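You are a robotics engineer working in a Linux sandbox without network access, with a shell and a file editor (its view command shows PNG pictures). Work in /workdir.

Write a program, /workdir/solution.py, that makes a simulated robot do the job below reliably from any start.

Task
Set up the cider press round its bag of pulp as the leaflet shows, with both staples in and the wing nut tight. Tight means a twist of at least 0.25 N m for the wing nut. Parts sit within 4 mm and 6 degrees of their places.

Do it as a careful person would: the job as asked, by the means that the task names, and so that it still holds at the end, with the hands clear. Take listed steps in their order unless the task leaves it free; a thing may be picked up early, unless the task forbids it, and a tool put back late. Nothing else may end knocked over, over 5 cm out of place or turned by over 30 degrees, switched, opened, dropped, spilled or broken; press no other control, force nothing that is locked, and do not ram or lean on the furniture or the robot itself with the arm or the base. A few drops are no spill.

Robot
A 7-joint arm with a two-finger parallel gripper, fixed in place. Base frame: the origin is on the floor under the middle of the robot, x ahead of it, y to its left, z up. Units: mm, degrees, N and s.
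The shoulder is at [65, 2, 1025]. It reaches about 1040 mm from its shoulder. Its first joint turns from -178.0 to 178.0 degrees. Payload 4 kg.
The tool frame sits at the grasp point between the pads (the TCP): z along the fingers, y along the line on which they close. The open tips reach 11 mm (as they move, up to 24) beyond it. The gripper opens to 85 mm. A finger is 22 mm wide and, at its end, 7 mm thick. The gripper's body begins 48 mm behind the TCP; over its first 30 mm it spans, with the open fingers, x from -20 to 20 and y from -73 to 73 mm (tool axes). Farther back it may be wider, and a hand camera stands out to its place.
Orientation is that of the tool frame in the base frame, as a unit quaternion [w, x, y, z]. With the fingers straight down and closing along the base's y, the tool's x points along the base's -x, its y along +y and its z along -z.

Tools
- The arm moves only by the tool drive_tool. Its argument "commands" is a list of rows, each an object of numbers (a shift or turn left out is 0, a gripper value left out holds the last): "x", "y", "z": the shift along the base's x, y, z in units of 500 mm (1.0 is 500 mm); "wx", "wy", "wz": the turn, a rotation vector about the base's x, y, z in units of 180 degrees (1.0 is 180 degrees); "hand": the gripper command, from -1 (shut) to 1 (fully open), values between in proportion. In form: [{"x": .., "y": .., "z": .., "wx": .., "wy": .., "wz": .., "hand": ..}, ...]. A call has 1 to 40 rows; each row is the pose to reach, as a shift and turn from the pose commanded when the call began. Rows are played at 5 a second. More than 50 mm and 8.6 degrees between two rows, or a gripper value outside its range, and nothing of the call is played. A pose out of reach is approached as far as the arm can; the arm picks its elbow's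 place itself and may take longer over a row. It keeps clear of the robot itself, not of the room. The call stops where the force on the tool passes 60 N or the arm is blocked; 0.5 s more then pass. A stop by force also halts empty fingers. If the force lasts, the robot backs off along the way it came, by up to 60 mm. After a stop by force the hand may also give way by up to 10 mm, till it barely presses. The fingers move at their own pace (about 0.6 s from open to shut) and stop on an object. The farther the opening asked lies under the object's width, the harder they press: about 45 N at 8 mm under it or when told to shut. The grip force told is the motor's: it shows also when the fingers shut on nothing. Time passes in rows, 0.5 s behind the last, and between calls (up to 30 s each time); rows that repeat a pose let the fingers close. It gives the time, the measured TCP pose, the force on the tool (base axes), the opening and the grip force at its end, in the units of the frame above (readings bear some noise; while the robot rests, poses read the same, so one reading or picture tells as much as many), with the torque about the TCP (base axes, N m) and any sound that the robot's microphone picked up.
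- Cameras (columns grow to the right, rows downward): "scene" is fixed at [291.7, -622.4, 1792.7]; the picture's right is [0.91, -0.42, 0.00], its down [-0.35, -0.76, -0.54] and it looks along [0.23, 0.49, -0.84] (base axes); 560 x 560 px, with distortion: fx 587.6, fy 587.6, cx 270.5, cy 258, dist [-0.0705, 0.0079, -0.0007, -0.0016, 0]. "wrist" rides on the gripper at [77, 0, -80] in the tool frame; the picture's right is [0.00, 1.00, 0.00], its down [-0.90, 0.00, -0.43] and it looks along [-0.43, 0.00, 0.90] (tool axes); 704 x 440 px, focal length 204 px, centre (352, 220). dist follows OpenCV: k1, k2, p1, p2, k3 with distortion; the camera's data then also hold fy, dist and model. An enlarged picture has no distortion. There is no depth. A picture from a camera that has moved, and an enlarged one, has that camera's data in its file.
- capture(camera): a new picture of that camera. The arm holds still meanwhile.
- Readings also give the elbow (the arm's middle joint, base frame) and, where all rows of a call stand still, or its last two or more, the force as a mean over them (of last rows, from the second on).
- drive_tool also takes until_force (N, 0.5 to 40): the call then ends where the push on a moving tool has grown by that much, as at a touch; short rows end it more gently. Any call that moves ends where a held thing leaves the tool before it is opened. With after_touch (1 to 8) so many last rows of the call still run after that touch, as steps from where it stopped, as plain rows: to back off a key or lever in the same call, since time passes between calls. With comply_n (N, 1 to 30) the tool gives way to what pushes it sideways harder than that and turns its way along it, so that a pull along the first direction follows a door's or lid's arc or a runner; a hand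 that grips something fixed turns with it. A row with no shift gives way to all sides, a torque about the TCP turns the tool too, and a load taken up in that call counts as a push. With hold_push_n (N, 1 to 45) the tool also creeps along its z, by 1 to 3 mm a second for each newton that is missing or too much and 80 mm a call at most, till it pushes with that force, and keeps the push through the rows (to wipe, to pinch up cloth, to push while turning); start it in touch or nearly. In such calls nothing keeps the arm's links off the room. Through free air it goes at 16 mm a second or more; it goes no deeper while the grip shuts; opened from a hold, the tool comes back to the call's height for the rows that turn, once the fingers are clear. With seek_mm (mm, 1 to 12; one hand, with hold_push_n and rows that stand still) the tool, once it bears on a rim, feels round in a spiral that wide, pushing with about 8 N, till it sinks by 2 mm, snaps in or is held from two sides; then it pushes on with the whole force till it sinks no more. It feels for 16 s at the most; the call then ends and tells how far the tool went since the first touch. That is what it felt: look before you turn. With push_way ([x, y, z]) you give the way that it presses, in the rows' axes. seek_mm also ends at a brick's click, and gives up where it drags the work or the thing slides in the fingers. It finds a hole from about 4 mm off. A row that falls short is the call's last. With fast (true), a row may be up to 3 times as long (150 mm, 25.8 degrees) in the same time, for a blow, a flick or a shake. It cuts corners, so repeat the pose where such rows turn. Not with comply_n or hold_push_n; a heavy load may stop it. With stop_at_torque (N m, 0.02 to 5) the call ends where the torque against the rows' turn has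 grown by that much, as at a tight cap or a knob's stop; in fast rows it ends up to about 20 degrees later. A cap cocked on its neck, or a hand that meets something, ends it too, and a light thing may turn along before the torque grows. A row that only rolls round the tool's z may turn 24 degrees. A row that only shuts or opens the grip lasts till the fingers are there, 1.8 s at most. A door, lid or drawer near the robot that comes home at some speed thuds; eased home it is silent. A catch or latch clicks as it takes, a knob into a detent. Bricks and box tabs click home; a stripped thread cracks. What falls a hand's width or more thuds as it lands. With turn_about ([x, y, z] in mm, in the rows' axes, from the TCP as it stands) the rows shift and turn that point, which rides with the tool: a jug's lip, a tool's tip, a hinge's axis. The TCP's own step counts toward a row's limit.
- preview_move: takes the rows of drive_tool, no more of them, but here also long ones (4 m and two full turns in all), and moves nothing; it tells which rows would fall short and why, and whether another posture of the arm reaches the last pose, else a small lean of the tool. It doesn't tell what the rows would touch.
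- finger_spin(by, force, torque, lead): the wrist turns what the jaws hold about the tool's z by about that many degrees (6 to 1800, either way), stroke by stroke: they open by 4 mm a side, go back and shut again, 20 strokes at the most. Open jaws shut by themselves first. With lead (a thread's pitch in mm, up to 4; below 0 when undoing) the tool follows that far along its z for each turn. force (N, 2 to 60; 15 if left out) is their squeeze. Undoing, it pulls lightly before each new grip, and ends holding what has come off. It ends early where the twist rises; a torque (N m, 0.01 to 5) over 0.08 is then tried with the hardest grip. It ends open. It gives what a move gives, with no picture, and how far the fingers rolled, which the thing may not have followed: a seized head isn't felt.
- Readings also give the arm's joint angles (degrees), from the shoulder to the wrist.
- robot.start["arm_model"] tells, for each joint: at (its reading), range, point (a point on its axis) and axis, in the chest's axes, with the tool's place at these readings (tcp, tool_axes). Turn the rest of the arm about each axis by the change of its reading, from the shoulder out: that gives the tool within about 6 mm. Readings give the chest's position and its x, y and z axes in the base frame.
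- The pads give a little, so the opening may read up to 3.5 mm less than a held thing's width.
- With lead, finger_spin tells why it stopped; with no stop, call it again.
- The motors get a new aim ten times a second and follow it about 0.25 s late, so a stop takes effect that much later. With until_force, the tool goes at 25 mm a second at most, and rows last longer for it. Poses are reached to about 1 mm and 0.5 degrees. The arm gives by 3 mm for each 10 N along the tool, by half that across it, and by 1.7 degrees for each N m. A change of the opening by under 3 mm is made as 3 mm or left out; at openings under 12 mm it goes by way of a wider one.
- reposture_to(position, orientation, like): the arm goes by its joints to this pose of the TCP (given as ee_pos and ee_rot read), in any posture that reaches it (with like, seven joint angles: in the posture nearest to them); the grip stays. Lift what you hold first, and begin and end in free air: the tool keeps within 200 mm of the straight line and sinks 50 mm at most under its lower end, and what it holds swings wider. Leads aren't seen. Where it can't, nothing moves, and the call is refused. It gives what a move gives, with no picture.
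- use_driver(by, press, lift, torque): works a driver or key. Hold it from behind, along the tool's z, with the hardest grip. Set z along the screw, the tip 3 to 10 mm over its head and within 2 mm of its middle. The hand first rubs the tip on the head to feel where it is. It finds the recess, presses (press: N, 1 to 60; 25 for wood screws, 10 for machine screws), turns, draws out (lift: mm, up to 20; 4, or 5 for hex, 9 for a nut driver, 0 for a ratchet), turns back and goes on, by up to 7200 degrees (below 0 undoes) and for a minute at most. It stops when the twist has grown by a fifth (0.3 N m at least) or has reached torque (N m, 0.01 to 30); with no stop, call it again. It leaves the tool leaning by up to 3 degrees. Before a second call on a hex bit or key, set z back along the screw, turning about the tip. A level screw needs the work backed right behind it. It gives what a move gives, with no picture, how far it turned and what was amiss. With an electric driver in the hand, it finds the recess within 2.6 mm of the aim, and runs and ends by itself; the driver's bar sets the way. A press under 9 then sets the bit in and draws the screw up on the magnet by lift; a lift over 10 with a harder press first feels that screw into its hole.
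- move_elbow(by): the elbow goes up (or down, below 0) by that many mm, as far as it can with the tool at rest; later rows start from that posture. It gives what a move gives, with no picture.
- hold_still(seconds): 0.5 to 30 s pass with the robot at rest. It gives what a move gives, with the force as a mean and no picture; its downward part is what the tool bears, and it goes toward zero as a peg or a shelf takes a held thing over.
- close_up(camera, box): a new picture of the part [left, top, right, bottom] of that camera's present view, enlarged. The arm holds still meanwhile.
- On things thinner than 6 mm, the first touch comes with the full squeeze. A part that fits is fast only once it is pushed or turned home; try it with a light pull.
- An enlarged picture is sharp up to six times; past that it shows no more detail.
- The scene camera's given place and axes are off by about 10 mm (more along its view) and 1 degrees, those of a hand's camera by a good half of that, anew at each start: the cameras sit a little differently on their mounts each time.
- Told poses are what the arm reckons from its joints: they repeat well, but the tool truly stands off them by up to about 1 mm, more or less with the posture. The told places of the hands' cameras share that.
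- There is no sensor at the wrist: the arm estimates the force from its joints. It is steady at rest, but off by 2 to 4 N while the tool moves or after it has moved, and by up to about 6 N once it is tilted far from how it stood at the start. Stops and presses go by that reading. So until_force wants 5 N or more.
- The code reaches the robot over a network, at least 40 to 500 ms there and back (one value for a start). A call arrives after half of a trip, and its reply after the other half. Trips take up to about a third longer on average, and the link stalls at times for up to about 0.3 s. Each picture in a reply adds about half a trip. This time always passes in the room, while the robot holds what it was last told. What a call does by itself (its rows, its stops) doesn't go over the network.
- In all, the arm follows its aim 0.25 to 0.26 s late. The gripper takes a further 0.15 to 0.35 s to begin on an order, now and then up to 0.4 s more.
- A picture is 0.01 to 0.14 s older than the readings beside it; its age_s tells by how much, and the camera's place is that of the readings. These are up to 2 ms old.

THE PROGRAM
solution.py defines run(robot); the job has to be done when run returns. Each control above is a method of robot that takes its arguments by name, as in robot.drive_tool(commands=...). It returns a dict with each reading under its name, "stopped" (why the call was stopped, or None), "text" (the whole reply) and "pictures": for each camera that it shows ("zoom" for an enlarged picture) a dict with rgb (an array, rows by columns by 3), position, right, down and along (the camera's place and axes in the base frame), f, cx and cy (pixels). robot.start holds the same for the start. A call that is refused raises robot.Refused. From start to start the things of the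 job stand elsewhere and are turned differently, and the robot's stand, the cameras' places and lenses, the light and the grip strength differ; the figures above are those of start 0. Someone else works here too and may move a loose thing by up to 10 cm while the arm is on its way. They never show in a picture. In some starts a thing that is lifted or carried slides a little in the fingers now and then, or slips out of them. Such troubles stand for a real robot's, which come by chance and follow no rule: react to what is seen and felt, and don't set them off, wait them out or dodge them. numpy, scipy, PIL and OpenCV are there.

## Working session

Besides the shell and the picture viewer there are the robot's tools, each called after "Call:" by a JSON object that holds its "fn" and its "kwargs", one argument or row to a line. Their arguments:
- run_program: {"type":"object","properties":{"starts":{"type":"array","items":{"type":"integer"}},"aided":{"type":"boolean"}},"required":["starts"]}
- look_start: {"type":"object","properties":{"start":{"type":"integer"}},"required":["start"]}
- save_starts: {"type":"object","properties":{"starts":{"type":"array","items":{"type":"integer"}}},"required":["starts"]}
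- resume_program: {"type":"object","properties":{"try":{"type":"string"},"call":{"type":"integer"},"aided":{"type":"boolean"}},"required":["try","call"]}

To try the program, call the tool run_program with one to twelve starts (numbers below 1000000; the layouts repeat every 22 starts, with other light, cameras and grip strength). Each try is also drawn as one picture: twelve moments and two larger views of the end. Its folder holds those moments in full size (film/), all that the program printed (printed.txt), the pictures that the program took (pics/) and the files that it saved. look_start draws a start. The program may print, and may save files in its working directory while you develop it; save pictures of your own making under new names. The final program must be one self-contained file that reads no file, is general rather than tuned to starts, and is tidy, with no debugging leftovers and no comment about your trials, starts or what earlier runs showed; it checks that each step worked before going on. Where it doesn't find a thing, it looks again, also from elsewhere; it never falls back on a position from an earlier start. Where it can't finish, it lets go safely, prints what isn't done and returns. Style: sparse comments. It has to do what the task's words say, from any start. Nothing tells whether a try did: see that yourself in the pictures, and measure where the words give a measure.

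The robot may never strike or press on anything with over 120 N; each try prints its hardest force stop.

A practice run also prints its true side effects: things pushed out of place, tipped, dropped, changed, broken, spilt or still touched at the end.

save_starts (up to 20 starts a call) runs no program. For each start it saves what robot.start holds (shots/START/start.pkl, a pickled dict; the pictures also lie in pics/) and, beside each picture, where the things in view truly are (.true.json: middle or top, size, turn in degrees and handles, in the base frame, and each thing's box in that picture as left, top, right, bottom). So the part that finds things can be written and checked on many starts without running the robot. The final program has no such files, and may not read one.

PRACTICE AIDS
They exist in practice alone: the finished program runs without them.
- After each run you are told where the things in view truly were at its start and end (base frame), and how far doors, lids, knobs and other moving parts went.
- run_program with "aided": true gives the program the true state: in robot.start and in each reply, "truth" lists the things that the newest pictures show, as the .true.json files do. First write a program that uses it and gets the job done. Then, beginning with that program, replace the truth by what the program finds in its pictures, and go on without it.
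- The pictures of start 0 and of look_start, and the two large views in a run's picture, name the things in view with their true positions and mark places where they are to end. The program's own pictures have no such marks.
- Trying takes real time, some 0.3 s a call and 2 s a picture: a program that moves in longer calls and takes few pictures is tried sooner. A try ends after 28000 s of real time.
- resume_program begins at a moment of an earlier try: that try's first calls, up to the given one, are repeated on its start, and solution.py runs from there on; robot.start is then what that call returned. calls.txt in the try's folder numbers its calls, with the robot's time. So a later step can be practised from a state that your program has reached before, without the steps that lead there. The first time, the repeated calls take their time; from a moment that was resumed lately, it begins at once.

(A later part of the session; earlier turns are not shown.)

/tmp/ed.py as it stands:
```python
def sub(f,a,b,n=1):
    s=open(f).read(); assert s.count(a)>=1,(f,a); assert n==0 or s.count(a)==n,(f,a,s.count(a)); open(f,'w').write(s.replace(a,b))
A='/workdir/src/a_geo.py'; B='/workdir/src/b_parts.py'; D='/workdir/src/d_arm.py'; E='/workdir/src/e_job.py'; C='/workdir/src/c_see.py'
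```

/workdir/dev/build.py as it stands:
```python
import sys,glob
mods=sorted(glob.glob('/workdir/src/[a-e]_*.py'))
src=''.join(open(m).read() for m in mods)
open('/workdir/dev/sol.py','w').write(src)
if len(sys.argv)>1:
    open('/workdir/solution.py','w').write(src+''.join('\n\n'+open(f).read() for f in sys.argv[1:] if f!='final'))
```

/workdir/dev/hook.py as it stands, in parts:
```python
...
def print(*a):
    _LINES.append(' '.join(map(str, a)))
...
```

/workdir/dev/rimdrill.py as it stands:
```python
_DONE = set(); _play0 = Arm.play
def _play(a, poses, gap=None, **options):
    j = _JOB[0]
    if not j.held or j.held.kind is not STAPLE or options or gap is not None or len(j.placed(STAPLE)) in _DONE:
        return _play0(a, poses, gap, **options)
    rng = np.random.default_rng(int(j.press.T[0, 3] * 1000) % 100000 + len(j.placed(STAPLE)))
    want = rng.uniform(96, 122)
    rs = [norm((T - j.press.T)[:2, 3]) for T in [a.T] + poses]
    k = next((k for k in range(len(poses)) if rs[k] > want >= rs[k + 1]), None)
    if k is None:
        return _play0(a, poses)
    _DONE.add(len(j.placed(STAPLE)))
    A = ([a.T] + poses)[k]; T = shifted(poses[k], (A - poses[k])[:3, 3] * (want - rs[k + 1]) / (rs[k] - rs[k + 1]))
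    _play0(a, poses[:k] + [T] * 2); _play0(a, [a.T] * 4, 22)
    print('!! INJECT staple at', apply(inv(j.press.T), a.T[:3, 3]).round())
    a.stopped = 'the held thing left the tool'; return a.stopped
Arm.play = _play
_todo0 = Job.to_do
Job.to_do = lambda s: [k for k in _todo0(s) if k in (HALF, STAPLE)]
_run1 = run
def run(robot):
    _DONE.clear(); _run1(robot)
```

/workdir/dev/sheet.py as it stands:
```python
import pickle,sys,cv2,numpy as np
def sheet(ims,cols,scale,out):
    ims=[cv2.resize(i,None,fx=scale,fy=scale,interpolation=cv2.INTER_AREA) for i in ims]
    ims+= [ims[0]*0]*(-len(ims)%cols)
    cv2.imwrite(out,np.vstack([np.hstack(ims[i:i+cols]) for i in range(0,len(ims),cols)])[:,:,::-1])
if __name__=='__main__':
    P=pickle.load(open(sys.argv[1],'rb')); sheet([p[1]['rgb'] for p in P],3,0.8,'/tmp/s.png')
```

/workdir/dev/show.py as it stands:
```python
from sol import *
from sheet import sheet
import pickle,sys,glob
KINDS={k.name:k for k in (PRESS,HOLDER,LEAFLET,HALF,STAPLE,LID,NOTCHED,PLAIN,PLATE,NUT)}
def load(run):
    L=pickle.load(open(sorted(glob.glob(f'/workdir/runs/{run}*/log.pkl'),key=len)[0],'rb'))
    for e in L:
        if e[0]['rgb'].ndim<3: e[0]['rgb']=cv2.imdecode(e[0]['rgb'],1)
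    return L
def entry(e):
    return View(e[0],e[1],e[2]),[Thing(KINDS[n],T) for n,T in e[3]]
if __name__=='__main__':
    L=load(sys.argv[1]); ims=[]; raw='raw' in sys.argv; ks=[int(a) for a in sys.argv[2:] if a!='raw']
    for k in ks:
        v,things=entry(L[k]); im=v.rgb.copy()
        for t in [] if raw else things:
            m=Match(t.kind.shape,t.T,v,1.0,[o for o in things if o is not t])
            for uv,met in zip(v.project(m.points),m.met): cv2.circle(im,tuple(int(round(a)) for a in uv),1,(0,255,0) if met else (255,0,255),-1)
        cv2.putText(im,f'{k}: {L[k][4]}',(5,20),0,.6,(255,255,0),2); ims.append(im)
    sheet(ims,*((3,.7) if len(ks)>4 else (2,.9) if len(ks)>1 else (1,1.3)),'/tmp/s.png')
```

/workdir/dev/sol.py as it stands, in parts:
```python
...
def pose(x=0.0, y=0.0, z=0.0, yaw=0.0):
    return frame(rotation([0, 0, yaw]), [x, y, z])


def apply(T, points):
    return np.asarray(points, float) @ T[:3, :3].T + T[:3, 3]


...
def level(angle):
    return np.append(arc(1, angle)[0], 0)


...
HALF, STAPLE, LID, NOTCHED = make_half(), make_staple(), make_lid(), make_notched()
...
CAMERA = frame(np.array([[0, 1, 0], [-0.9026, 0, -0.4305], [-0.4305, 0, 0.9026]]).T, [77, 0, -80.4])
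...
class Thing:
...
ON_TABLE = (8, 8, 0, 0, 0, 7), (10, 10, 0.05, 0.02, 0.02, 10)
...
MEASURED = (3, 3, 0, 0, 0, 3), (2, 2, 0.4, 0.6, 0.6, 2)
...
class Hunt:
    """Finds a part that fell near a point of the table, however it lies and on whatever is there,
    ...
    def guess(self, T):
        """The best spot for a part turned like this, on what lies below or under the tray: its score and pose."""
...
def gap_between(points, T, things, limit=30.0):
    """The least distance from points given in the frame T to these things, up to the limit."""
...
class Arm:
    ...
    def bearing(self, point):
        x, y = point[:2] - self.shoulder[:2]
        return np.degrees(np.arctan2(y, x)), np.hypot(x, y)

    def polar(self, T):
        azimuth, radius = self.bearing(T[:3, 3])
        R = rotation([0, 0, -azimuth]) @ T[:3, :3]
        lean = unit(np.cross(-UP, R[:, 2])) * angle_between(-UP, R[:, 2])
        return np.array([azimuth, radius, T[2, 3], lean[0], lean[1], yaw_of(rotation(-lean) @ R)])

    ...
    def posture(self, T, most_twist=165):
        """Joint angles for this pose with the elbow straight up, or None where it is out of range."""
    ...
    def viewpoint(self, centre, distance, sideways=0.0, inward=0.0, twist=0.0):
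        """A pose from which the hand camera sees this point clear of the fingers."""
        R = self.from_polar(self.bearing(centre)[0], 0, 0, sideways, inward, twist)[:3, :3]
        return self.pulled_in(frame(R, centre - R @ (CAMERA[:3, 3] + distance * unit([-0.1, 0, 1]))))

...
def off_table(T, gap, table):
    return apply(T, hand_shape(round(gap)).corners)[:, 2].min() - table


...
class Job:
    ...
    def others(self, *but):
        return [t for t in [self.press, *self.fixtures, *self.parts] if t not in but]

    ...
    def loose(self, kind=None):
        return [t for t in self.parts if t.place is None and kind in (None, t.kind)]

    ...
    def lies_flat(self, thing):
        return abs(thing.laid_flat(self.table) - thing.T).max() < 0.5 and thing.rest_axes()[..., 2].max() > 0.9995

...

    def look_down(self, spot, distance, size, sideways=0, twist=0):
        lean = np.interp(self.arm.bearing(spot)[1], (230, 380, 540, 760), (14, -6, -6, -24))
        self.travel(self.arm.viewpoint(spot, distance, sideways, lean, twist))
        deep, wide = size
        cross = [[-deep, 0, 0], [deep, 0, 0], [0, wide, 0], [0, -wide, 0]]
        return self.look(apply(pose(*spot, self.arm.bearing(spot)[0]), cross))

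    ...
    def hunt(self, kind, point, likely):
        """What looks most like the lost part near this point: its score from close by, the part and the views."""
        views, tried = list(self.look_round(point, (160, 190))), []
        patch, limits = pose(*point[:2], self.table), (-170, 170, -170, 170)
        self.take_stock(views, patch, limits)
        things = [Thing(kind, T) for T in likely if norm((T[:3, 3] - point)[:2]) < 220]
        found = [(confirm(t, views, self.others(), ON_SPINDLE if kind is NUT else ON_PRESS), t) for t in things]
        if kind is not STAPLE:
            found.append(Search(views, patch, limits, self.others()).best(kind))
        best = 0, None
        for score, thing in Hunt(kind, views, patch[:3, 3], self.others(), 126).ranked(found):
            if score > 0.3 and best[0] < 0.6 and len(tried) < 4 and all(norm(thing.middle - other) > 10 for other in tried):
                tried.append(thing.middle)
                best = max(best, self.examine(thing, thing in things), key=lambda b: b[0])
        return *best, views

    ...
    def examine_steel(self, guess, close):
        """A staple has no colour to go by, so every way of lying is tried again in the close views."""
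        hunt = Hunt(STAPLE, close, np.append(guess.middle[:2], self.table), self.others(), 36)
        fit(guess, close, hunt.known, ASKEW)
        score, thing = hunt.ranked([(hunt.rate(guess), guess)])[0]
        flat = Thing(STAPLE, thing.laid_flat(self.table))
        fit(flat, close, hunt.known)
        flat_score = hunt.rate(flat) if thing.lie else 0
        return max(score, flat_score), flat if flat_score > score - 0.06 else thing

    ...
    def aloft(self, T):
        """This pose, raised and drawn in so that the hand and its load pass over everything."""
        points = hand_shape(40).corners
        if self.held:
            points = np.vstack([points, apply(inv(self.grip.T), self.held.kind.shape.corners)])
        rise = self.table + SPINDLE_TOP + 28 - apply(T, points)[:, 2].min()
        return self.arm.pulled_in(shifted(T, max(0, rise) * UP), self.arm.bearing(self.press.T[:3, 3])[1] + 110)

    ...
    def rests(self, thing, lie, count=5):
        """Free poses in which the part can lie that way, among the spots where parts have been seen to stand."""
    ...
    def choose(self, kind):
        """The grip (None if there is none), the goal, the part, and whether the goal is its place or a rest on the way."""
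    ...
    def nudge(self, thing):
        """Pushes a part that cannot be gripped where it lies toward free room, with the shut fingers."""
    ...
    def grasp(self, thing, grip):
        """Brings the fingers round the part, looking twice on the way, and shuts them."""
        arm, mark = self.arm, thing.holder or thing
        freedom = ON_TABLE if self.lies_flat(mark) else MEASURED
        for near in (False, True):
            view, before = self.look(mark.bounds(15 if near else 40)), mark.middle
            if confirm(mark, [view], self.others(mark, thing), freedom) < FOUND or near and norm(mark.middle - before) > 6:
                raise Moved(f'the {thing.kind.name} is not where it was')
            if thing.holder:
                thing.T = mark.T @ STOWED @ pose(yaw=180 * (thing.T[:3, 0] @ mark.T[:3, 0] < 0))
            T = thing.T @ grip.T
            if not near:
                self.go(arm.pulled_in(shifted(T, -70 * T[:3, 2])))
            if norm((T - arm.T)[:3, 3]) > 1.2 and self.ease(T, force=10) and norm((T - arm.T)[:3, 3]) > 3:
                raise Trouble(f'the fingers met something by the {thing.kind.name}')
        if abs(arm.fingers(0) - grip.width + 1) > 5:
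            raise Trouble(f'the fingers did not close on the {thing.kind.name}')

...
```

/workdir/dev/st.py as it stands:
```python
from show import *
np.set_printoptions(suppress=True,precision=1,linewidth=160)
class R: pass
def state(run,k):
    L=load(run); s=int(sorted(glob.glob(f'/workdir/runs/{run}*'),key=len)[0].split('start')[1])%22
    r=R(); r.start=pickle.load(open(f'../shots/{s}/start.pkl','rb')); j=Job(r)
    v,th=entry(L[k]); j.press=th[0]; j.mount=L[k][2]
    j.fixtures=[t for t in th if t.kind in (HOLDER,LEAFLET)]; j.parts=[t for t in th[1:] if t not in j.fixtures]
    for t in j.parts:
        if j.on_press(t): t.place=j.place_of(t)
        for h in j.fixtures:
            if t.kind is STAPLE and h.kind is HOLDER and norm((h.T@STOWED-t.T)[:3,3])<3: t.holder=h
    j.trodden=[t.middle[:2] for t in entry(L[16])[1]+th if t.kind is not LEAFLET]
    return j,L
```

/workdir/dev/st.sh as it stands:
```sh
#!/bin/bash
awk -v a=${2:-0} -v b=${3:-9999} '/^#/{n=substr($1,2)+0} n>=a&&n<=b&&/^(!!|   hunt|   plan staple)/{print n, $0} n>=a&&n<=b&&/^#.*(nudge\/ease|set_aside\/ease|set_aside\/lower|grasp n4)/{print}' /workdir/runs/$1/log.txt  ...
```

```bash
cd /workdir/dev; W=150 ./st.sh 038_start9 70 900 | grep -v "hunt staple" | head -48; W=150 ./st.sh 038_start145 70 100
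```

```text
70 !! INJECT staple at [-91 62 212]
70 ! staple left the fingers
97 plan staple [528.8 211.4 765.3] cost 24.53 (([-0 , 0 , -5.3]), 18, ([24.3, 514.2, 766.8, 0.3, 0.6, -115.2]), ([12.2, 674.6, 765.2, -57.1, -18.4, -7
#104 t282 take/grasp n4 p[496.9 -180.6 807.7] gap 8.1
114 plan staple [528.8 211.4 765.3] cost 24.53 (([-0 , 0 , -5.3]), 18, ([24.3, 514.2, 766.8, 0.3, 0.6, -115.2]), ([12.2, 674.6, 765.2, -57.1, -18.4, -
118 ! fingers met something by the staple
138 plan staple [528.7 224.2 754.8] cost 32.29 (([-17 , 0 , 0.9]), 18, ([25.1, 517.5, 771.8, -36 , 17.5, 64.1]), ([22.3, 565.7, 771.9, -29.6, 18.7, -3
143 ! staple is not where it was
164 plan staple [528.8 215.1 763.7] cost 2.17 (([0 , 0 , 29.3]), 18, ([24.5, 517.7, 796.8, 1.7, 3.4, 62.8]), ([0.1, 645.2, 902.1, -0.2, 0 , 89.9])) 0.
167 ! staple is not where it was
181 plan staple [529.1 223.1 754.8] cost 11.99 (([-18.6, 0 , 24 ]), 26, ([28 , 534.1, 773.4, -20.1, 13.1, 56.9]), ([24.4, 480 , 798.7, -60.1, 27.4, -1
186 ! staple is not where it was
206 plan staple [528.9 223.3 754.8] cost 10.33 (([-18.6, 0 , 24 ]), 26, ([28.1, 533.4, 773.4, -20.5, 12.5, 58.5]), ([24.4, 480 , 798.7, -60.1, 27.4, -
211 ! staple is not where it was
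226 plan staple [529 213.9 762.5] cost 2.15 (([-0.9, 0 , 29.3]), 18, ([24.5, 517.6, 795.6, 1.5, 3 , 62.7]), ([0.1, 645.2, 902.1, -3.1, 0 , -90.2])) 0.
228 ! staple is not where it was
249 plan staple [529.1 214.8 763.9] cost 2.10 (([-0.6, 0 , 29.3]), 18, ([24.5, 517.8, 797 , 1.5, 3 , 62.7]), ([0.1, 645.2, 902.1, -2.1, 0 , -90.1])) 0
#256 t839 take/grasp n4 p[530.6 216.9 799.3] gap 0
256 ! fingers did not close on the staple
270 plan staple [529.1 223.1 754.8] cost 10.60 (([-18.6, 0 , 24 ]), 26, ([28 , 533.8, 773.4, -20.3, 12.9, 57.5]), ([24.4, 480 , 798.7, -60.1, 27.4, -1
276 ! staple is not where it was
290 plan staple [528.9 223.3 754.8] cost 10.17 (([-18.6, 0 , 24 ]), 26, ([28.1, 533 , 773.4, -20.6, 12.3, 59.1]), ([24.4, 480 , 798.7, -60.1, 27.4, -1
296 ! staple is not where it was
310 plan staple [528.7 223.6 754.8] cost 10.23 (([-18.6, 0 , 24 ]), 26, ([28.1, 532.8, 773.4, -20.7, 12.1, 59.8]), ([24.4, 480 , 798.7, -60.1, 27.4, -
315 ! staple is not where it was
330 plan staple [528.7 225.1 755.3] cost 30.95 (([-14.5, 0 , -2.3]), 18, ([25.2, 518 , 769.1, -36.1, 17.1, 64.9]), ([22.2, 569.1, 771.1, -25.4, 24.1, 
#337 t1096 take/grasp n4 p[527 217 769.7] gap 8.1
339 ! staple left the fingers
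354 plan staple [631 203.3 743.6] cost 9.00 (([0 , 21.4, 16.6]), 50, ([20.1, 587.9, 766.3, -6.1, 0.9, -8.8]), ([22.9, 572.4, 767.1, 0.8, 0.1, -82.9]))
#362 t1174 take/grasp n4 p[616.1 205.5 771.2] gap 0
362 ! fingers did not close on the staple
376 plan staple [632.2 203.2 742.8] cost 10.98 (([0 , 19 , -3.8]), 70, ([19.5, 607.2, 761.8, -0 , -0 , 72.7]), ([21.1, 575 , 761.8, 0 , -0 , 8.9])) 0.
#384 t1262 take/grasp n4 p[631 204.7 764.4] gap 51.6
#388 t1273 set_aside/ease n24 {'until_force': 7} p[601.3 209.6 764.5] gap 51.6
403 plan staple [600.7 208.9 742.8] cost 15.04 (([0 , 20.3, 27.2]), 50, ([24.2, 574.8, 763.1, -47.6, -6.3, -82.4]), ([-21.3, 491.5, 802 , -15.3, 39.1,
#411 t1344 take/grasp n4 p[585.4 236.2 765.8] gap 32
414 !! INJECT staple at [-14 116 257]
414 ! staple left the fingers
70 !! INJECT staple at [-90 -44 213]
70 ! staple left the fingers
78 hunt staple 0.27 [551 26 801] lie 3; 0.27 [552 26 802] lie 3; 0.25 [554 27 792] lie 2 7s TRUE []
78 hunt staple 0.30 [539 -59 893] lie 2; 0.27 [554 18 795] lie 2; 0.26 [579 16 864] lie 1 20s TRUE []
97 hunt staple 0.36 [841 -58 766] lie 3; 0.23 [688 -77 876] lie 1; 0.23 [679 -15 869] lie 3 7s TRUE []
97 hunt staple 0.43 [859 -64 769] lie 3; 0.43 [859 -64 769] lie 3; 0.38 [854 -67 765] lie 0 18s TRUE []
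```

```bash
cd /workdir/dev; awk '/^#/{n=substr($1,2)+0} (n>=176&&n<=186||n>=158&&n<=167)&&/fit staple|hunt|pic/' ../runs/038_start9/log.txt | sed 's/array//g; s/  */ /g' | cut -c1-140; python3 show.py 038_start9 $(awk '/^#(165|166|167|182|183|184|185|186|163|180) pic/{print substr($2,4)}' ../runs/038_start9/log.txt | tail -6)
```

```text
#158 pic61 d_lost/hunt/examine/look_round/look_down
 fit staple 0.58 moved [ 0.4 1.9 -0.2] [ 3.3 -0.7 0.3] at [529.2 221.3 758.2] yaw -82.2 tilt 105.2
 hunt staple 0.59 [529. 215. 764.] lie 0; 0.56 [527. 223. 758.] lie 2; 0.40 [527. 218. 752.] lie 2 4s TRUE []
 fit staple 0.46 moved [-1. -0. -0.] [-0. -0. 6.4] at [527.8 215.1 764.6] yaw 93.8 tilt 0.0
#160 pic62 d_lost/hunt/examine/look_round/look_down
#162 pic63 d_lost/hunt/examine/look_round/look_down
#164 pic64 d_lost/hunt/examine/look_round/look_down
 fit staple 0.48 moved [-0. -4.4 -2.1] [-0.7 0.5 0.4] at [528.4 212.2 767.9] yaw -92.7 tilt 150.1
 hunt staple 0.55 [527. 223. 758.] lie 2; 0.55 [529. 233. 764.] lie 3; 0.50 [528. 222. 750.] lie 2 4s TRUE []
 hunt staple 0.57 [529. 224. 762.] lie 2; 0.55 [528. 221. 764.] lie 3; 0.54 [528. 216. 770.] lie 3 8s TRUE []
 fit staple 0.57 moved [ 0. -0.2 -0. ] [-0. -0. -3.7] at [529.1 223.6 754.8] yaw -22.8 tilt 90.0
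#167 pic65 work/advance/take/grasp
 fit staple 0.41 moved [-0.1 -2.5 -0. ] [ 0.1 -0.2 3.5] at [528.7 212.6 763.7] yaw 90.8 tilt 3.6
#177 pic69 d_lost/hunt/examine/look_round/look_down
#179 pic70 d_lost/hunt/examine/look_round/look_down
#181 pic71 d_lost/hunt/examine/look_round/look_down
 fit staple 0.58 moved [0.1 0.3 0.3] [ 1.6 -0.3 0.4] at [528.7 226.1 762.5] yaw 89.6 tilt 78.8
 hunt staple 0.58 [529. 223. 757.] lie 2; 0.55 [529. 223. 770.] lie 3; 0.54 [530. 228. 759.] lie 2 3s TRUE []
 hunt staple 0.62 [529. 225. 763.] lie 2; 0.61 [529. 217. 765.] lie 0; 0.61 [529. 217. 765.] lie 0 7s TRUE []
 fit staple 0.58 moved [ 0. -2. -0.] [-0. -0. -3.3] at [529.1 223.1 754.8] yaw -18.4 tilt 90.0
#183 pic72 work/advance/take/grasp
 fit staple 0.59 moved [-0.9 -2.9 -0. ] [ 0. -0. 2.] at [528.1 220.3 754.8] yaw -5.1 tilt 90.0
#186 pic73 work/advance/take/grasp
 fit staple 0.63 moved [-0.9 -7.4 -0. ] [-0. 0. -0.6] at [527.2 212.9 754.8] yaw -16.7 tilt 90.0
```

View /tmp/s.png

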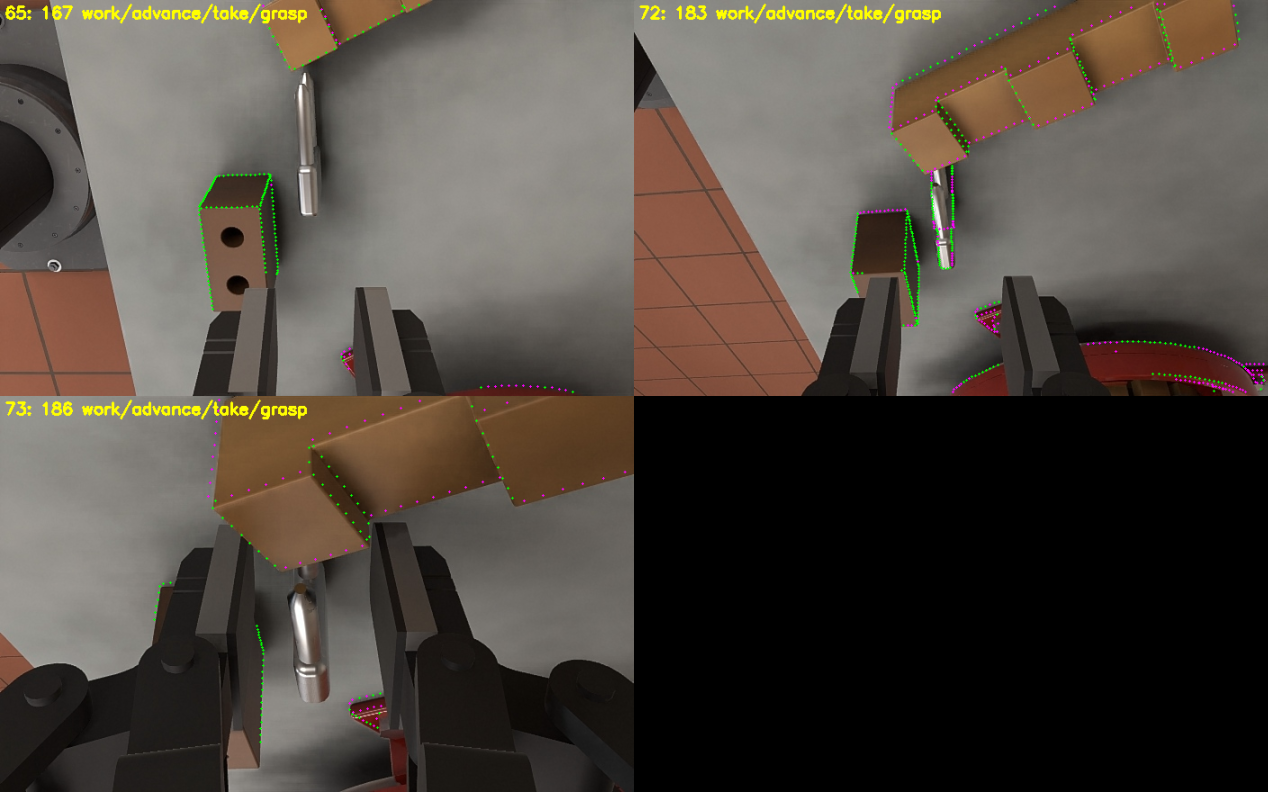

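```bash
cd /workdir; cat > /tmp/e8.py <<'EOF'
exec(open('/tmp/ed.py').read())
sub(E, '''    def look_down(self, spot, distance, size, sideways=0, twist=0):
        lean = np.interp(self.arm.bearing(spot)[1], (230, 380, 540, 760), (14, -6, -6, -24))
''','''    def look_down(self, spot, distance, size, sideways=0, twist=0, inward=0):
        lean = inward + np.interp(self.arm.bearing(spot)[1], (230, 380, 540, 760), (14, -6, -6, -24))
''')
sub(E, '''        hunt = Hunt(STAPLE, close, np''','''        inward = 26 if self.arm.bearing(guess.middle)[1] < 480 else -22
        close.append(self.look_down(guess.middle, 340, (60, 60), inward=inward))
        hunt = Hunt(STAPLE, close, np''')
sub(E, "A staple has no colour to go by, so every way of lying is tried again in the close views.", "A staple is thin and has no colour to go by: one more view is taken, and every way of lying is tried again.")
sub(E, '''            if score > 0.3 and best[0] < 0.6 and len(tried) < 4 and all(norm(thing.middle - other) > 10 for other in tried):
''','''            fresh = len(tried) < 4 and all(norm(thing.middle - other) > 10 for other in tried)
            if fresh and best[0] < 0.6 and score > (0.22 if kind is STAPLE else 0.3):
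''')
sub(E, "freedom = ON_TABLE if self.lies_flat(mark) else MEASURED", "freedom = ON_TABLE if self.lies_flat(mark) and not (thing.kind is STAPLE and thing.lie > 1) else MEASURED")
EOF
python3 /tmp/e8.py; cd dev; python3 build.py; awk 'length>125' sol.py; cat > t_v.py <<'EOF'
from st import *
j,L=state('038_start9',70); a=j.arm
for r in (300,350,400,470,490,560,650,750,850):
    spot=np.r_[a.shoulder[:2]+r*level(20)[:2],750]; inward=26 if r<480 else -22
    lean=inward+np.interp(r,(230,380,540,760),(14,-6,-6,-24)); T=a.viewpoint(spot,340,0,lean,0)
    print(r,round(lean),np.round(a.polar(T)),np.round(a.posture(T)) if a.posture(T) else None,round(off_table(T,40,740)),round(j.aloft(T)[2,3]))
EOF
python3 t_v.py; python3 - <<'EOF'
import sys; sys.path.insert(0,'/workdir/dev')
from t_h import *
j,L=state('038_start145',29)
for o in j.loose(STAPLE): o.place=0
def travel(*a,**k): raise Stop
j.travel=travel
for flip in (0,180):
    x=Thing(STAPLE,pose(547,24,772,-41+90+flip)@STAPLE.rests[2]); 
    best=max((gap_between(STAPLE.shape.skin,pose(547,24,772.6,yw+flip)@STAPLE.rests[2],j.others()),yw) for yw in range(0,180,5))
    x.T=pose(547,24,772.6,best[1]+flip)@STAPLE.rests[2]; j.parts.append(x)
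    g,goal,th,final=j.choose(STAPLE); print(best,g and (g.family[1:],g.cost,j.arm.polar(th.T@g.T),Thing(STAPLE,goal).lie))
    if g is None:
        try: j.nudge(x)
        except Stop: print('    nudge')
        except DeadEnd: print('    dead')
    j.parts.remove(x)
EOF
```

```text
300 31 [ 20. 394. 994.  -0.  31.   0.] [ 20.  37.   0.  71.   0. 102.   0.] 228 1012
350 24 [  20.  415. 1003.   -0.   24.    0.] [20. 35.  0. 71.  0. 98.  0.] 238 1012
400 20 [  20.  448. 1007.    0.   20.    0.] [20. 36.  0. 67.  0. 98.  0.] 242 1012
470 20 [  20.  518. 1007.   -0.   20.    0.] [ 20.  47.   0.  45.   0. 108.   0.] 242 1012
490 -28 [ 20. 331. 957.  -0. -28.  -0.] [ 20.  -6.   0. 139.   0.  20.  -0.] 192 1012
560 -30 [ 20. 395. 953.  -0. -30.  -0.] [ 20.   3.   0. 132.   0.  15.  -0.] 187 1012
650 -37 [ 20. 460. 930.  -0. -37.   0.] [ 20.  13.   0. 132.   0.  -2.  -0.] 165 1012
750 -45 [ 20. 537. 901.  -0. -45.   0.] [ 20.  26.   0. 129.   0. -20.   0.] 137 1011
850 -46 [ 20. 634. 898.  -0. -46.  -0.] [ 20.  34.   0. 112.   0. -12.   0.] 134 1011
(-1.632171630859375, 55) ((2, 8), 8.5, array([  5.6, 507.9, 805.6, -30.4,  26.1,  49.4]), 0)
(-1.7285919189453125, 50) ((2, 5), 10.466666666666667, array([  2.9, 486.3, 814.1,  -5.5,  -5.9, -42.9]), 1)
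```

```bash
cd /workdir; cat > /tmp/e9.py <<'EOF'
exec(open('/tmp/ed.py').read())
sub(E, '''        inward = 26 if self.arm.bearing(guess.middle)[1] < 480 else -22
        close.append(self.look_down(guess.middle, 340, (60, 60), inward=inward))
''','''        close.append(self.look_down(guess.middle, 400, (60, 60), inward=26))
''')
EOF
python3 /tmp/e9.py; cd dev; python3 build.py; cat > t_v.py <<'EOF'
from st import *
j,L=state('038_start9',70); a=j.arm
for r in (300,400,490,560,650,750,850):
    spot=np.r_[a.shoulder[:2]+r*level(20)[:2],750]
    lean=26+np.interp(r,(230,380,540,760),(14,-6,-6,-24)); T=a.viewpoint(spot,400,0,lean,0)
    eye=(T@CAMERA)[:3,3]; q=apply(inv(T@CAMERA),spot)
    print(r,round(lean),np.round(a.polar(T)),np.round(a.posture(T)) if a.posture(T) else None,round(off_table(T,40,740)),'ray',round(np.degrees(np.arctan2(a.bearing(eye)[1]-r,eye[2]-750))),np.round(204*q[:2]/q[2]))
EOF
python3 t_v.py
```

```text
300 31 [  20.  430. 1042.   -0.   31.    0.] [ 20.  41.   0.  55.   0. 114.   0.] 277 ray 36 [ -0. -73.]
400 20 [  20.  474. 1061.   -0.   20.    0.] [ 20.  39.   0.  51.   0. 110.   0.] 296 ray 26 [ -0. -73.]
490 20 [  20.  504. 1061.    0.   20.    0.] [ 20.  45.   0.  40.   0. 115.   0.] 296 ray 17 [   0. -109.]
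560 18 [  20.  517. 1063.   -0.   18.   -0.] [ 20.  46.   0.  37.   0. 116.  -0.] 298 ray 9 [  -0. -144.]
650 11 [  20.  570. 1069.   -0.   11.    0.] [ 20.  51.   0.  24.   0. 116.   0.] 304 ray 2 [  -0. -142.]
750 3 [  20.  620. 1069.    0.    3.    0.] [ 20.  54.   0.  17.   0. 112.  -0.] 306 ray -7 [   0. -145.]
850 2 [  20.  624. 1069.   -0.    2.    0.] [ 20.  53.   0.  18.   0. 111.   0.] 305 ray -20 [  -0. -225.]
```

```bash
cd /workdir/dev; python3 build.py hook.py rimdrill.py; cp -r ../src ../src_bak9
```

```text
(no output)
```

Call:
{"fn": "run_program", "kwargs": {
  "starts": [9,145,0,12,6,17]
}}

```text
start 9: the program ran to its end; ended at 1042 s after 328 calls; force stops 0; side effects: none; picture: runs/039_start9/film.png
truly, at the start (base frame, mm): basket half middle [730.0, -129.0, 791.0], turned 57.0 degrees; locking staple middle [497.0, -180.0, 772.0], turned -90.0 degrees; half lid middle [598.0, -295.0, 757.0], turned -82.0 degrees; notched block middle [533.0, 389.0, 753.0], turned -148.0 degrees; plain block middle [751.0, 357.0, 752.0], turned -61.0 degrees; basket half middle [662.0, 164.0, 791.0], turned 83.0 degrees; locking staple middle [497.0, 180.0, 772.0], turned -90.0 degrees; half lid middle [522.0, -420.0, 757.0], turned -78.0 degrees; notched block middle [570.0, 286.0, 753.0], turned -156.0 degrees; plain block middle [678.0, 330.0, 752.0], turned -92.0 degrees; pressure plate middle [562.0, -517.0, 751.0], turned -83.0 degrees; wing nut middle [829.0, -276.0, 758.0], turned -134.0 degrees
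truly, at the end (base frame, mm): basket half middle [616.0, -41.0, 823.0], turned -90.0 degrees; locking staple middle [525.0, 1.0, 870.0], turned 91.0 degrees; half lid middle [598.0, -295.0, 757.0], turned -82.0 degrees; notched block middle [533.0, 389.0, 753.0], turned -148.0 degrees; plain block middle [751.0, 357.0, 752.0], turned -61.0 degrees; basket half middle [616.0, 40.0, 823.0], turned 90.0 degrees; locking staple middle [706.0, 1.0, 870.0], turned -89.0 degrees; half lid middle [522.0, -420.0, 757.0], turned -78.0 degrees; notched block middle [570.0, 286.0, 753.0], turned -156.0 degrees; plain block middle [678.0, 330.0, 752.0], turned -92.0 degrees; pressure plate middle [562.0, -517.0, 751.0], turned -83.0 degrees; wing nut middle [829.0, -276.0, 758.0], turned -134.0 degrees; leaflet middle [943.0, 265.0, 873.0], turned -95.0 degrees
#70 staple left the fingers; #160 staple left the fingers; #207 staple is not where it was; #254 fingers did not close on the staple [4 troubles]

start 145: the program ran to its end; ended at 528 s after 209 calls; force stops 0; side effects: none; picture: runs/039_start145/film.png
truly, at the start (base frame, mm): basket half middle [707.0, -194.0, 791.0], turned -72.0 degrees; locking staple middle [497.0, -230.0, 772.0], turned -90.0 degrees; half lid middle [547.0, -342.0, 757.0], turned -77.0 degrees; notched block middle [532.0, 245.0, 753.0], turned 129.0 degrees; plain block middle [642.0, 280.0, 752.0], turned -95.0 degrees; basket half middle [705.0, 62.0, 791.0], turned 59.0 degrees; locking staple middle [497.0, 130.0, 772.0], turned -90.0 degrees; half lid middle [566.0, -499.0, 757.0], turned 167.0 degrees; notched block middle [538.0, 374.0, 753.0], turned -7.0 degrees; plain block middle [719.0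, 214.0, 752.0], turned -46.0 degrees; pressure plate middle [743.0, -337.0, 751.0], turned -121.0 degrees; wing nut middle [798.0, -519.0, 758.0], turned 146.0 degrees
truly, at the end (base frame, mm): basket half middle [615.0, -91.0, 823.0], turned -90.0 degrees; locking staple middle [706.0, -49.0, 870.0], turned 89.0 degrees; half lid middle [547.0, -342.0, 757.0], turned -77.0 degrees; notched block middle [532.0, 245.0, 753.0], turned 129.0 degrees; plain block middle [642.0, 280.0, 752.0], turned -95.0 degrees; basket half middle [616.0, -9.0, 823.0], turned 90.0 degrees; locking staple middle [526.0, -50.0, 870.0], turned 88.0 degrees; half lid middle [566.0, -499.0, 757.0], turned 167.0 degrees; notched block middle [538.0, 374.0, 753.0], turned -7.0 degrees; plain block middle [719.0, 214.0, 752.0], turned -46.0 degrees; pressure plate middle [743.0, -337.0, 751.0], turned -121.0 degrees; leaflet middle [931.0, 147.0, 873.0], turned -92.0 degrees
#49 basket half is not where it was; #89 staple left the fingers; #160 staple left the fingers [3 troubles]

start 0: the program ran to its end; ended at 524 s after 189 calls; force stops 0; side effects: none; picture: runs/039_start0/film.png
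truly, at the start (base frame, mm): basket half middle [476.0, -69.0, 791.0], turned 176.0 degrees; locking staple middle [497.0, -230.0, 772.0], turned -90.0 degrees; half lid middle [776.0, -171.0, 757.0], turned -104.0 degrees; notched block middle [454.0, 106.0, 753.0], turned -87.0 degrees; plain block middle [599.0, 228.0, 752.0], turned 70.0 degrees; basket half middle [650.0, 106.0, 791.0], turned -87.0 degrees; locking staple middle [497.0, 130.0, 772.0], turned -90.0 degrees; half lid middle [608.0, -275.0, 757.0], turned -130.0 degrees; notched block middle [507.0, 309.0, 753.0], turned -128.0 degrees; plain block middle [684.0, 322.0, 752.0], turned -1.0 degrees; pressure plate middle [728.0, -516.0, 751.0], turned 108.0 degrees; wing nut middle [712.0, -407.0, 758.0], turned -22.0 degrees
truly, at the end (base frame, mm): basket half middle [615.0, -91.0, 823.0], turned -90.0 degrees; locking staple middle [704.0, -50.0, 870.0], turned -89.0 degrees; half lid middle [776.0, -171.0, 757.0], turned -104.0 degrees; notched block middle [454.0, 106.0, 753.0], turned -87.0 degrees; plain block middle [599.0, 228.0, 752.0], turned 70.0 degrees; basket half middle [615.0, -10.0, 823.0], turned 90.0 degrees; locking staple middle [525.0, -50.0, 870.0], turned 90.0 degrees; half lid middle [610.0, -275.0, 757.0], turned -132.0 degrees; notched block middle [507.0, 309.0, 753.0], turned -128.0 degrees; plain block middle [684.0, 322.0, 752.0], turned -1.0 degrees; pressure plate middle [728.0, -516.0, 751.0], turned 108.0 degrees; wing nut middle [712.0, -407.0, 758.0], turned -22.0 degrees; leaflet middle [926.0, 156.0, 873.0], turned -77.0 degrees
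#70 staple left the fingers; #113 staple left the fingers [2 troubles]

start 12: the program ran to its end; ended at 858 s after 273 calls; force stops 0; side effects: none; picture: runs/039_start12/film.png
truly, at the start (base frame, mm): basket half middle [717.0, -268.0, 791.0], turned -108.0 degrees; locking staple middle [497.0, -230.0, 772.0], turned -90.0 degrees; half lid middle [759.0, -138.0, 757.0], turned 106.0 degrees; notched block middle [523.0, 241.0, 753.0], turned -94.0 degrees; plain block middle [612.0, 178.0, 752.0], turned 63.0 degrees; basket half middle [801.0, 118.0, 791.0], turned 12.0 degrees; locking staple middle [497.0, 130.0, 772.0], turned -90.0 degrees; half lid middle [504.0, -385.0, 757.0], turned 89.0 degrees; notched block middle [522.0, 392.0, 753.0], turned 178.0 degrees; plain block middle [634.0, 94.0, 752.0], turned 3.0 degrees; pressure plate middle [640.0, -418.0, 751.0], turned -58.0 degrees; wing nut middle [537.0, -575.0, 758.0], turned 131.0 degrees
truly, at the end (base frame, mm): basket half middle [615.0, -91.0, 823.0], turned -90.0 degrees; locking staple middle [705.0, -50.0, 870.0], turned -90.0 degrees; half lid middle [759.0, -138.0, 757.0], turned 106.0 degrees; notched block middle [523.0, 241.0, 753.0], turned -94.0 degrees; plain block middle [612.0, 178.0, 752.0], turned 63.0 degrees; basket half middle [615.0, -10.0, 823.0], turned 90.0 degrees; locking staple middle [525.0, -51.0, 870.0], turned 91.0 degrees; half lid middle [504.0, -385.0, 757.0], turned 89.0 degrees; notched block middle [522.0, 392.0, 753.0], turned 178.0 degrees; plain block middle [634.0, 94.0, 752.0], turned 3.0 degrees; pressure plate middle [640.0, -418.0, 751.0], turned -58.0 degrees; wing nut middle [537.0, -575.0, 758.0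], turned 131.0 degrees; leaflet middle [1000.0, 65.0, 873.0], turned -87.0 degrees
#49 basket half is not where it was; #103 staple left the fingers; #173 staple left the fingers [3 troubles]

start 6: the program ran to its end; ended at 1322 s after 438 calls; force stops 0; side effects: cp staple0 is still touched; picture: runs/039_start6/film.png
truly, at the start (base frame, mm): basket half middle [590.0, -291.0, 791.0], turned -90.0 degrees; locking staple middle [447.0, -280.0, 772.0], turned -90.0 degrees; half lid middle [603.0, -406.0, 757.0], turned -87.0 degrees; notched block middle [495.0, 239.0, 753.0], turned 84.0 degrees; plain block middle [553.0, 232.0, 752.0], turned -98.0 degrees; basket half middle [725.0, -118.0, 791.0], turned -1.0 degrees; locking staple middle [447.0, 80.0, 772.0], turned -90.0 degrees; half lid middle [629.0, -509.0, 757.0], turned -111.0 degrees; notched block middle [636.0, 70.0, 753.0], turned -133.0 degrees; plain block middle [655.0, 253.0, 752.0], turned -102.0 degrees; pressure plate middle [746.0, -379.0, 751.0], turned -169.0 degrees; wing nut middle [482.0, -526.0, 758.0], turned -49.0 degrees
truly, at the end (base frame, mm): basket half middle [566.0, -141.0, 823.0], turned -90.0 degrees; half lid middle [603.0, -406.0, 757.0], turned -87.0 degrees; notched block middle [495.0, 239.0, 753.0], turned 84.0 degrees; plain block middle [553.0, 232.0, 752.0], turned -98.0 degrees; basket half middle [565.0, -60.0, 823.0], turned 90.0 degrees; locking staple middle [447.0, 80.0, 772.0], turned -90.0 degrees; half lid middle [629.0, -509.0, 757.0], turned -111.0 degrees; notched block middle [636.0, 70.0, 753.0], turned -133.0 degrees; plain block middle [655.0, 253.0, 752.0], turned -102.0 degrees; pressure plate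 middle [746.0, -379.0, 751.0], turned -169.0 degrees; wing nut middle [482.0, -526.0, 758.0], turned -49.0 degrees
#70 staple left the fingers; #109 arm fell short of its goal; #137 arm fell short of its goal; #165 arm fell short of its goal; #201 arm fell short of its goal; #240 arm fell short of its goal; #436 arm fell short of its goal; #438 Stopped: the arm fell short of its goal. Not fit [14 troubles]

start 17: the program ran to its end; ended at 600 s after 219 calls; force stops 0; side effects: none; picture: runs/039_start17/film.png
truly, at the start (base frame, mm): basket half middle [528.0, -181.0, 791.0], turned -87.0 degrees; locking staple middle [397.0, -180.0, 772.0], turned -90.0 degrees; half lid middle [561.0, -299.0, 757.0], turned -101.0 degrees; notched block middle [615.0, 266.0, 753.0], turned -17.0 degrees; plain block middle [382.0, 321.0, 752.0], turned 117.0 degrees; basket half middle [605.0, 129.0, 791.0], turned -114.0 degrees; locking staple middle [397.0, 180.0, 772.0], turned -90.0 degrees; half lid middle [465.0, -449.0, 757.0], turned -85.0 degrees; notched block middle [484.0, 357.0, 753.0], turned -69.0 degrees; plain block middle [637.0, 390.0, 752.0], turned -58.0 degrees; pressure plate middle [712.0, -459.0, 751.0], turned -149.0 degrees; wing nut middle [712.0, -98.0, 758.0], turned 59.0 degrees
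truly, at the end (base frame, mm): basket half middle [516.0, -41.0, 823.0], turned -90.0 degrees; locking staple middle [605.0, 0.0, 870.0], turned 91.0 degrees; half lid middle [561.0, -299.0, 757.0], turned -101.0 degrees; notched block middle [615.0, 266.0, 753.0], turned -17.0 degrees; plain block middle [382.0, 321.0, 752.0], turned 117.0 degrees; basket half middle [515.0, 41.0, 823.0], turned 90.0 degrees; locking staple middle [425.0, -1.0, 870.0], turned 91.0 degrees; half lid middle [465.0, -449.0, 757.0], turned -85.0 degrees; notched block middle [484.0, 357.0, 753.0], turned -69.0 degrees; plain block middle [637.0, 390.0, 752.0], turned -58.0 degrees; pressure plate middle [712.0, -459.0, 751.0], turned -149.0 degrees; wing nut middle [712.0, -98.0, 758.0], turned 59.0 degrees; leaflet middle [853.0, 191.0, 873.0], turned -87.0 degrees
#70 staple left the fingers; #143 staple left the fingers [2 troubles]
```

```bash
cd /workdir; ls; ls runs | tail -20; wc -l src/*; grep -n "fell short" runs/039_start6/printed.txt | head -20
```

```text
dev
final_v1.py
final_v2.py
pics
runs
shots
solution.py
src
src_bak2
src_bak3
src_bak4
src_bak5
src_bak6
src_bak7
src_bak8
src_bak9
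start0
036_start5
036_start8
037_start11
037_start14
037_start145
037_start2
037_start7
037_start8
038_start14
038_start145
038_start16
038_start20
038_start4
038_start9
039_start0
039_start12
039_start145
039_start17
039_start6
039_start9
  192 src/a_geo.py
  201 src/b_parts.py
  478 src/c_see.py
  190 src/d_arm.py
  878 src/e_job.py
 1939 total
1:#70 staple left the fingers; #109 arm fell short of its goal; #137 arm fell short of its goal; #165 arm fell short of its goal; #201 arm fell short of its goal; #240 arm fell short of its goal; #436 arm fell short of its goal; #438 Stopped: the arm fell short of its goal. Not fit [14 troubles]
```

```bash
cd /workdir; cat /tmp/ed.py; ls runs/039_start6; cat dev/v.sh dev/tr.sh dev/st.sh
```

```text
def sub(f,a,b,n=1):
    s=open(f).read(); assert s.count(a)>=1,(f,a); assert n==0 or s.count(a)==n,(f,a,s.count(a)); open(f,'w').write(s.replace(a,b))
A='/workdir/src/a_geo.py'; B='/workdir/src/b_parts.py'; D='/workdir/src/d_arm.py'; E='/workdir/src/e_job.py'; C='/workdir/src/c_see.py'
calls.txt
film
film.png
log.pkl
log.txt
pics
printed.txt
solution.py
#!/bin/bash
# v.sh RUN FROM [TO]: short view of a run's prints
f=$(ls -d /workdir/runs/$1*|head -1)/log.txt
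awk -v a=${2:-0} -v b=${3:-99999} '/^#/{n=substr($1,2)+0} n>=a&&n<=b' $f | sed -e 's/fit_part.//' -e 's/np.float64//g' -e 's/array//g' -e "s/until_force/uf/" -e 's/ mean force.*//' -e 's/stopped in row/STOP/' -e 's/the force on the tool changed.*/touch/' -e 's/  */ /g' -e 's/\[ /[/g' | cut -c1-${W:-210}
#!/bin/bash
# tr.sh RUN FROM TO: troubles, hunts and plans only
f=$(ls -d /workdir/runs/$1*|head -1)/log.txt
awk -v a=${2:-0} -v b=${3:-99999} '/^#/{n=substr($1,2)+0} n>=a&&n<=b&&/^(!!|===|   hunt)/{print n, $0}' $f | grep -v "held thing left" | sed -e 's/!! TROUBLE the /! /' -e 's/  */ /g' -e 's/\[ /[/g' -e 's/\.0\b//g' -e 's/\. / /g' -e 's/\.\]/]/g' | cut -c1-${W:-200}
#!/bin/bash
awk -v a=${2:-0} -v b=${3:-9999} '/^#/{n=substr($1,2)+0} n>=a&&n<=b&&/^(!!|   hunt|   plan staple)/{print n, $0} n>=a&&n<=b&&/^#.*(nudge\/ease|set_aside\/ease|set_aside\/lower|grasp n4)/{print}' /workdir/runs/$1/log.txt | grep -v "held thing left\|cost inf" | sed -e 's/!! TROUBLE the /! /' -e 's/array//g' -e 's/  */ /g' -e 's/\[ /[/g' -e 's/\.0\b//g' -e 's/\. / /g' -e 's/\.\]/]/g' -e 's/ F\[.* gap/ gap/' -e 's/ gf .*//' -e 's/work.advance.//' | awk '/plan staple/{last=$0; next} {if(last)print last; last=""; print}' | cut -c1-${W:-175}
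```

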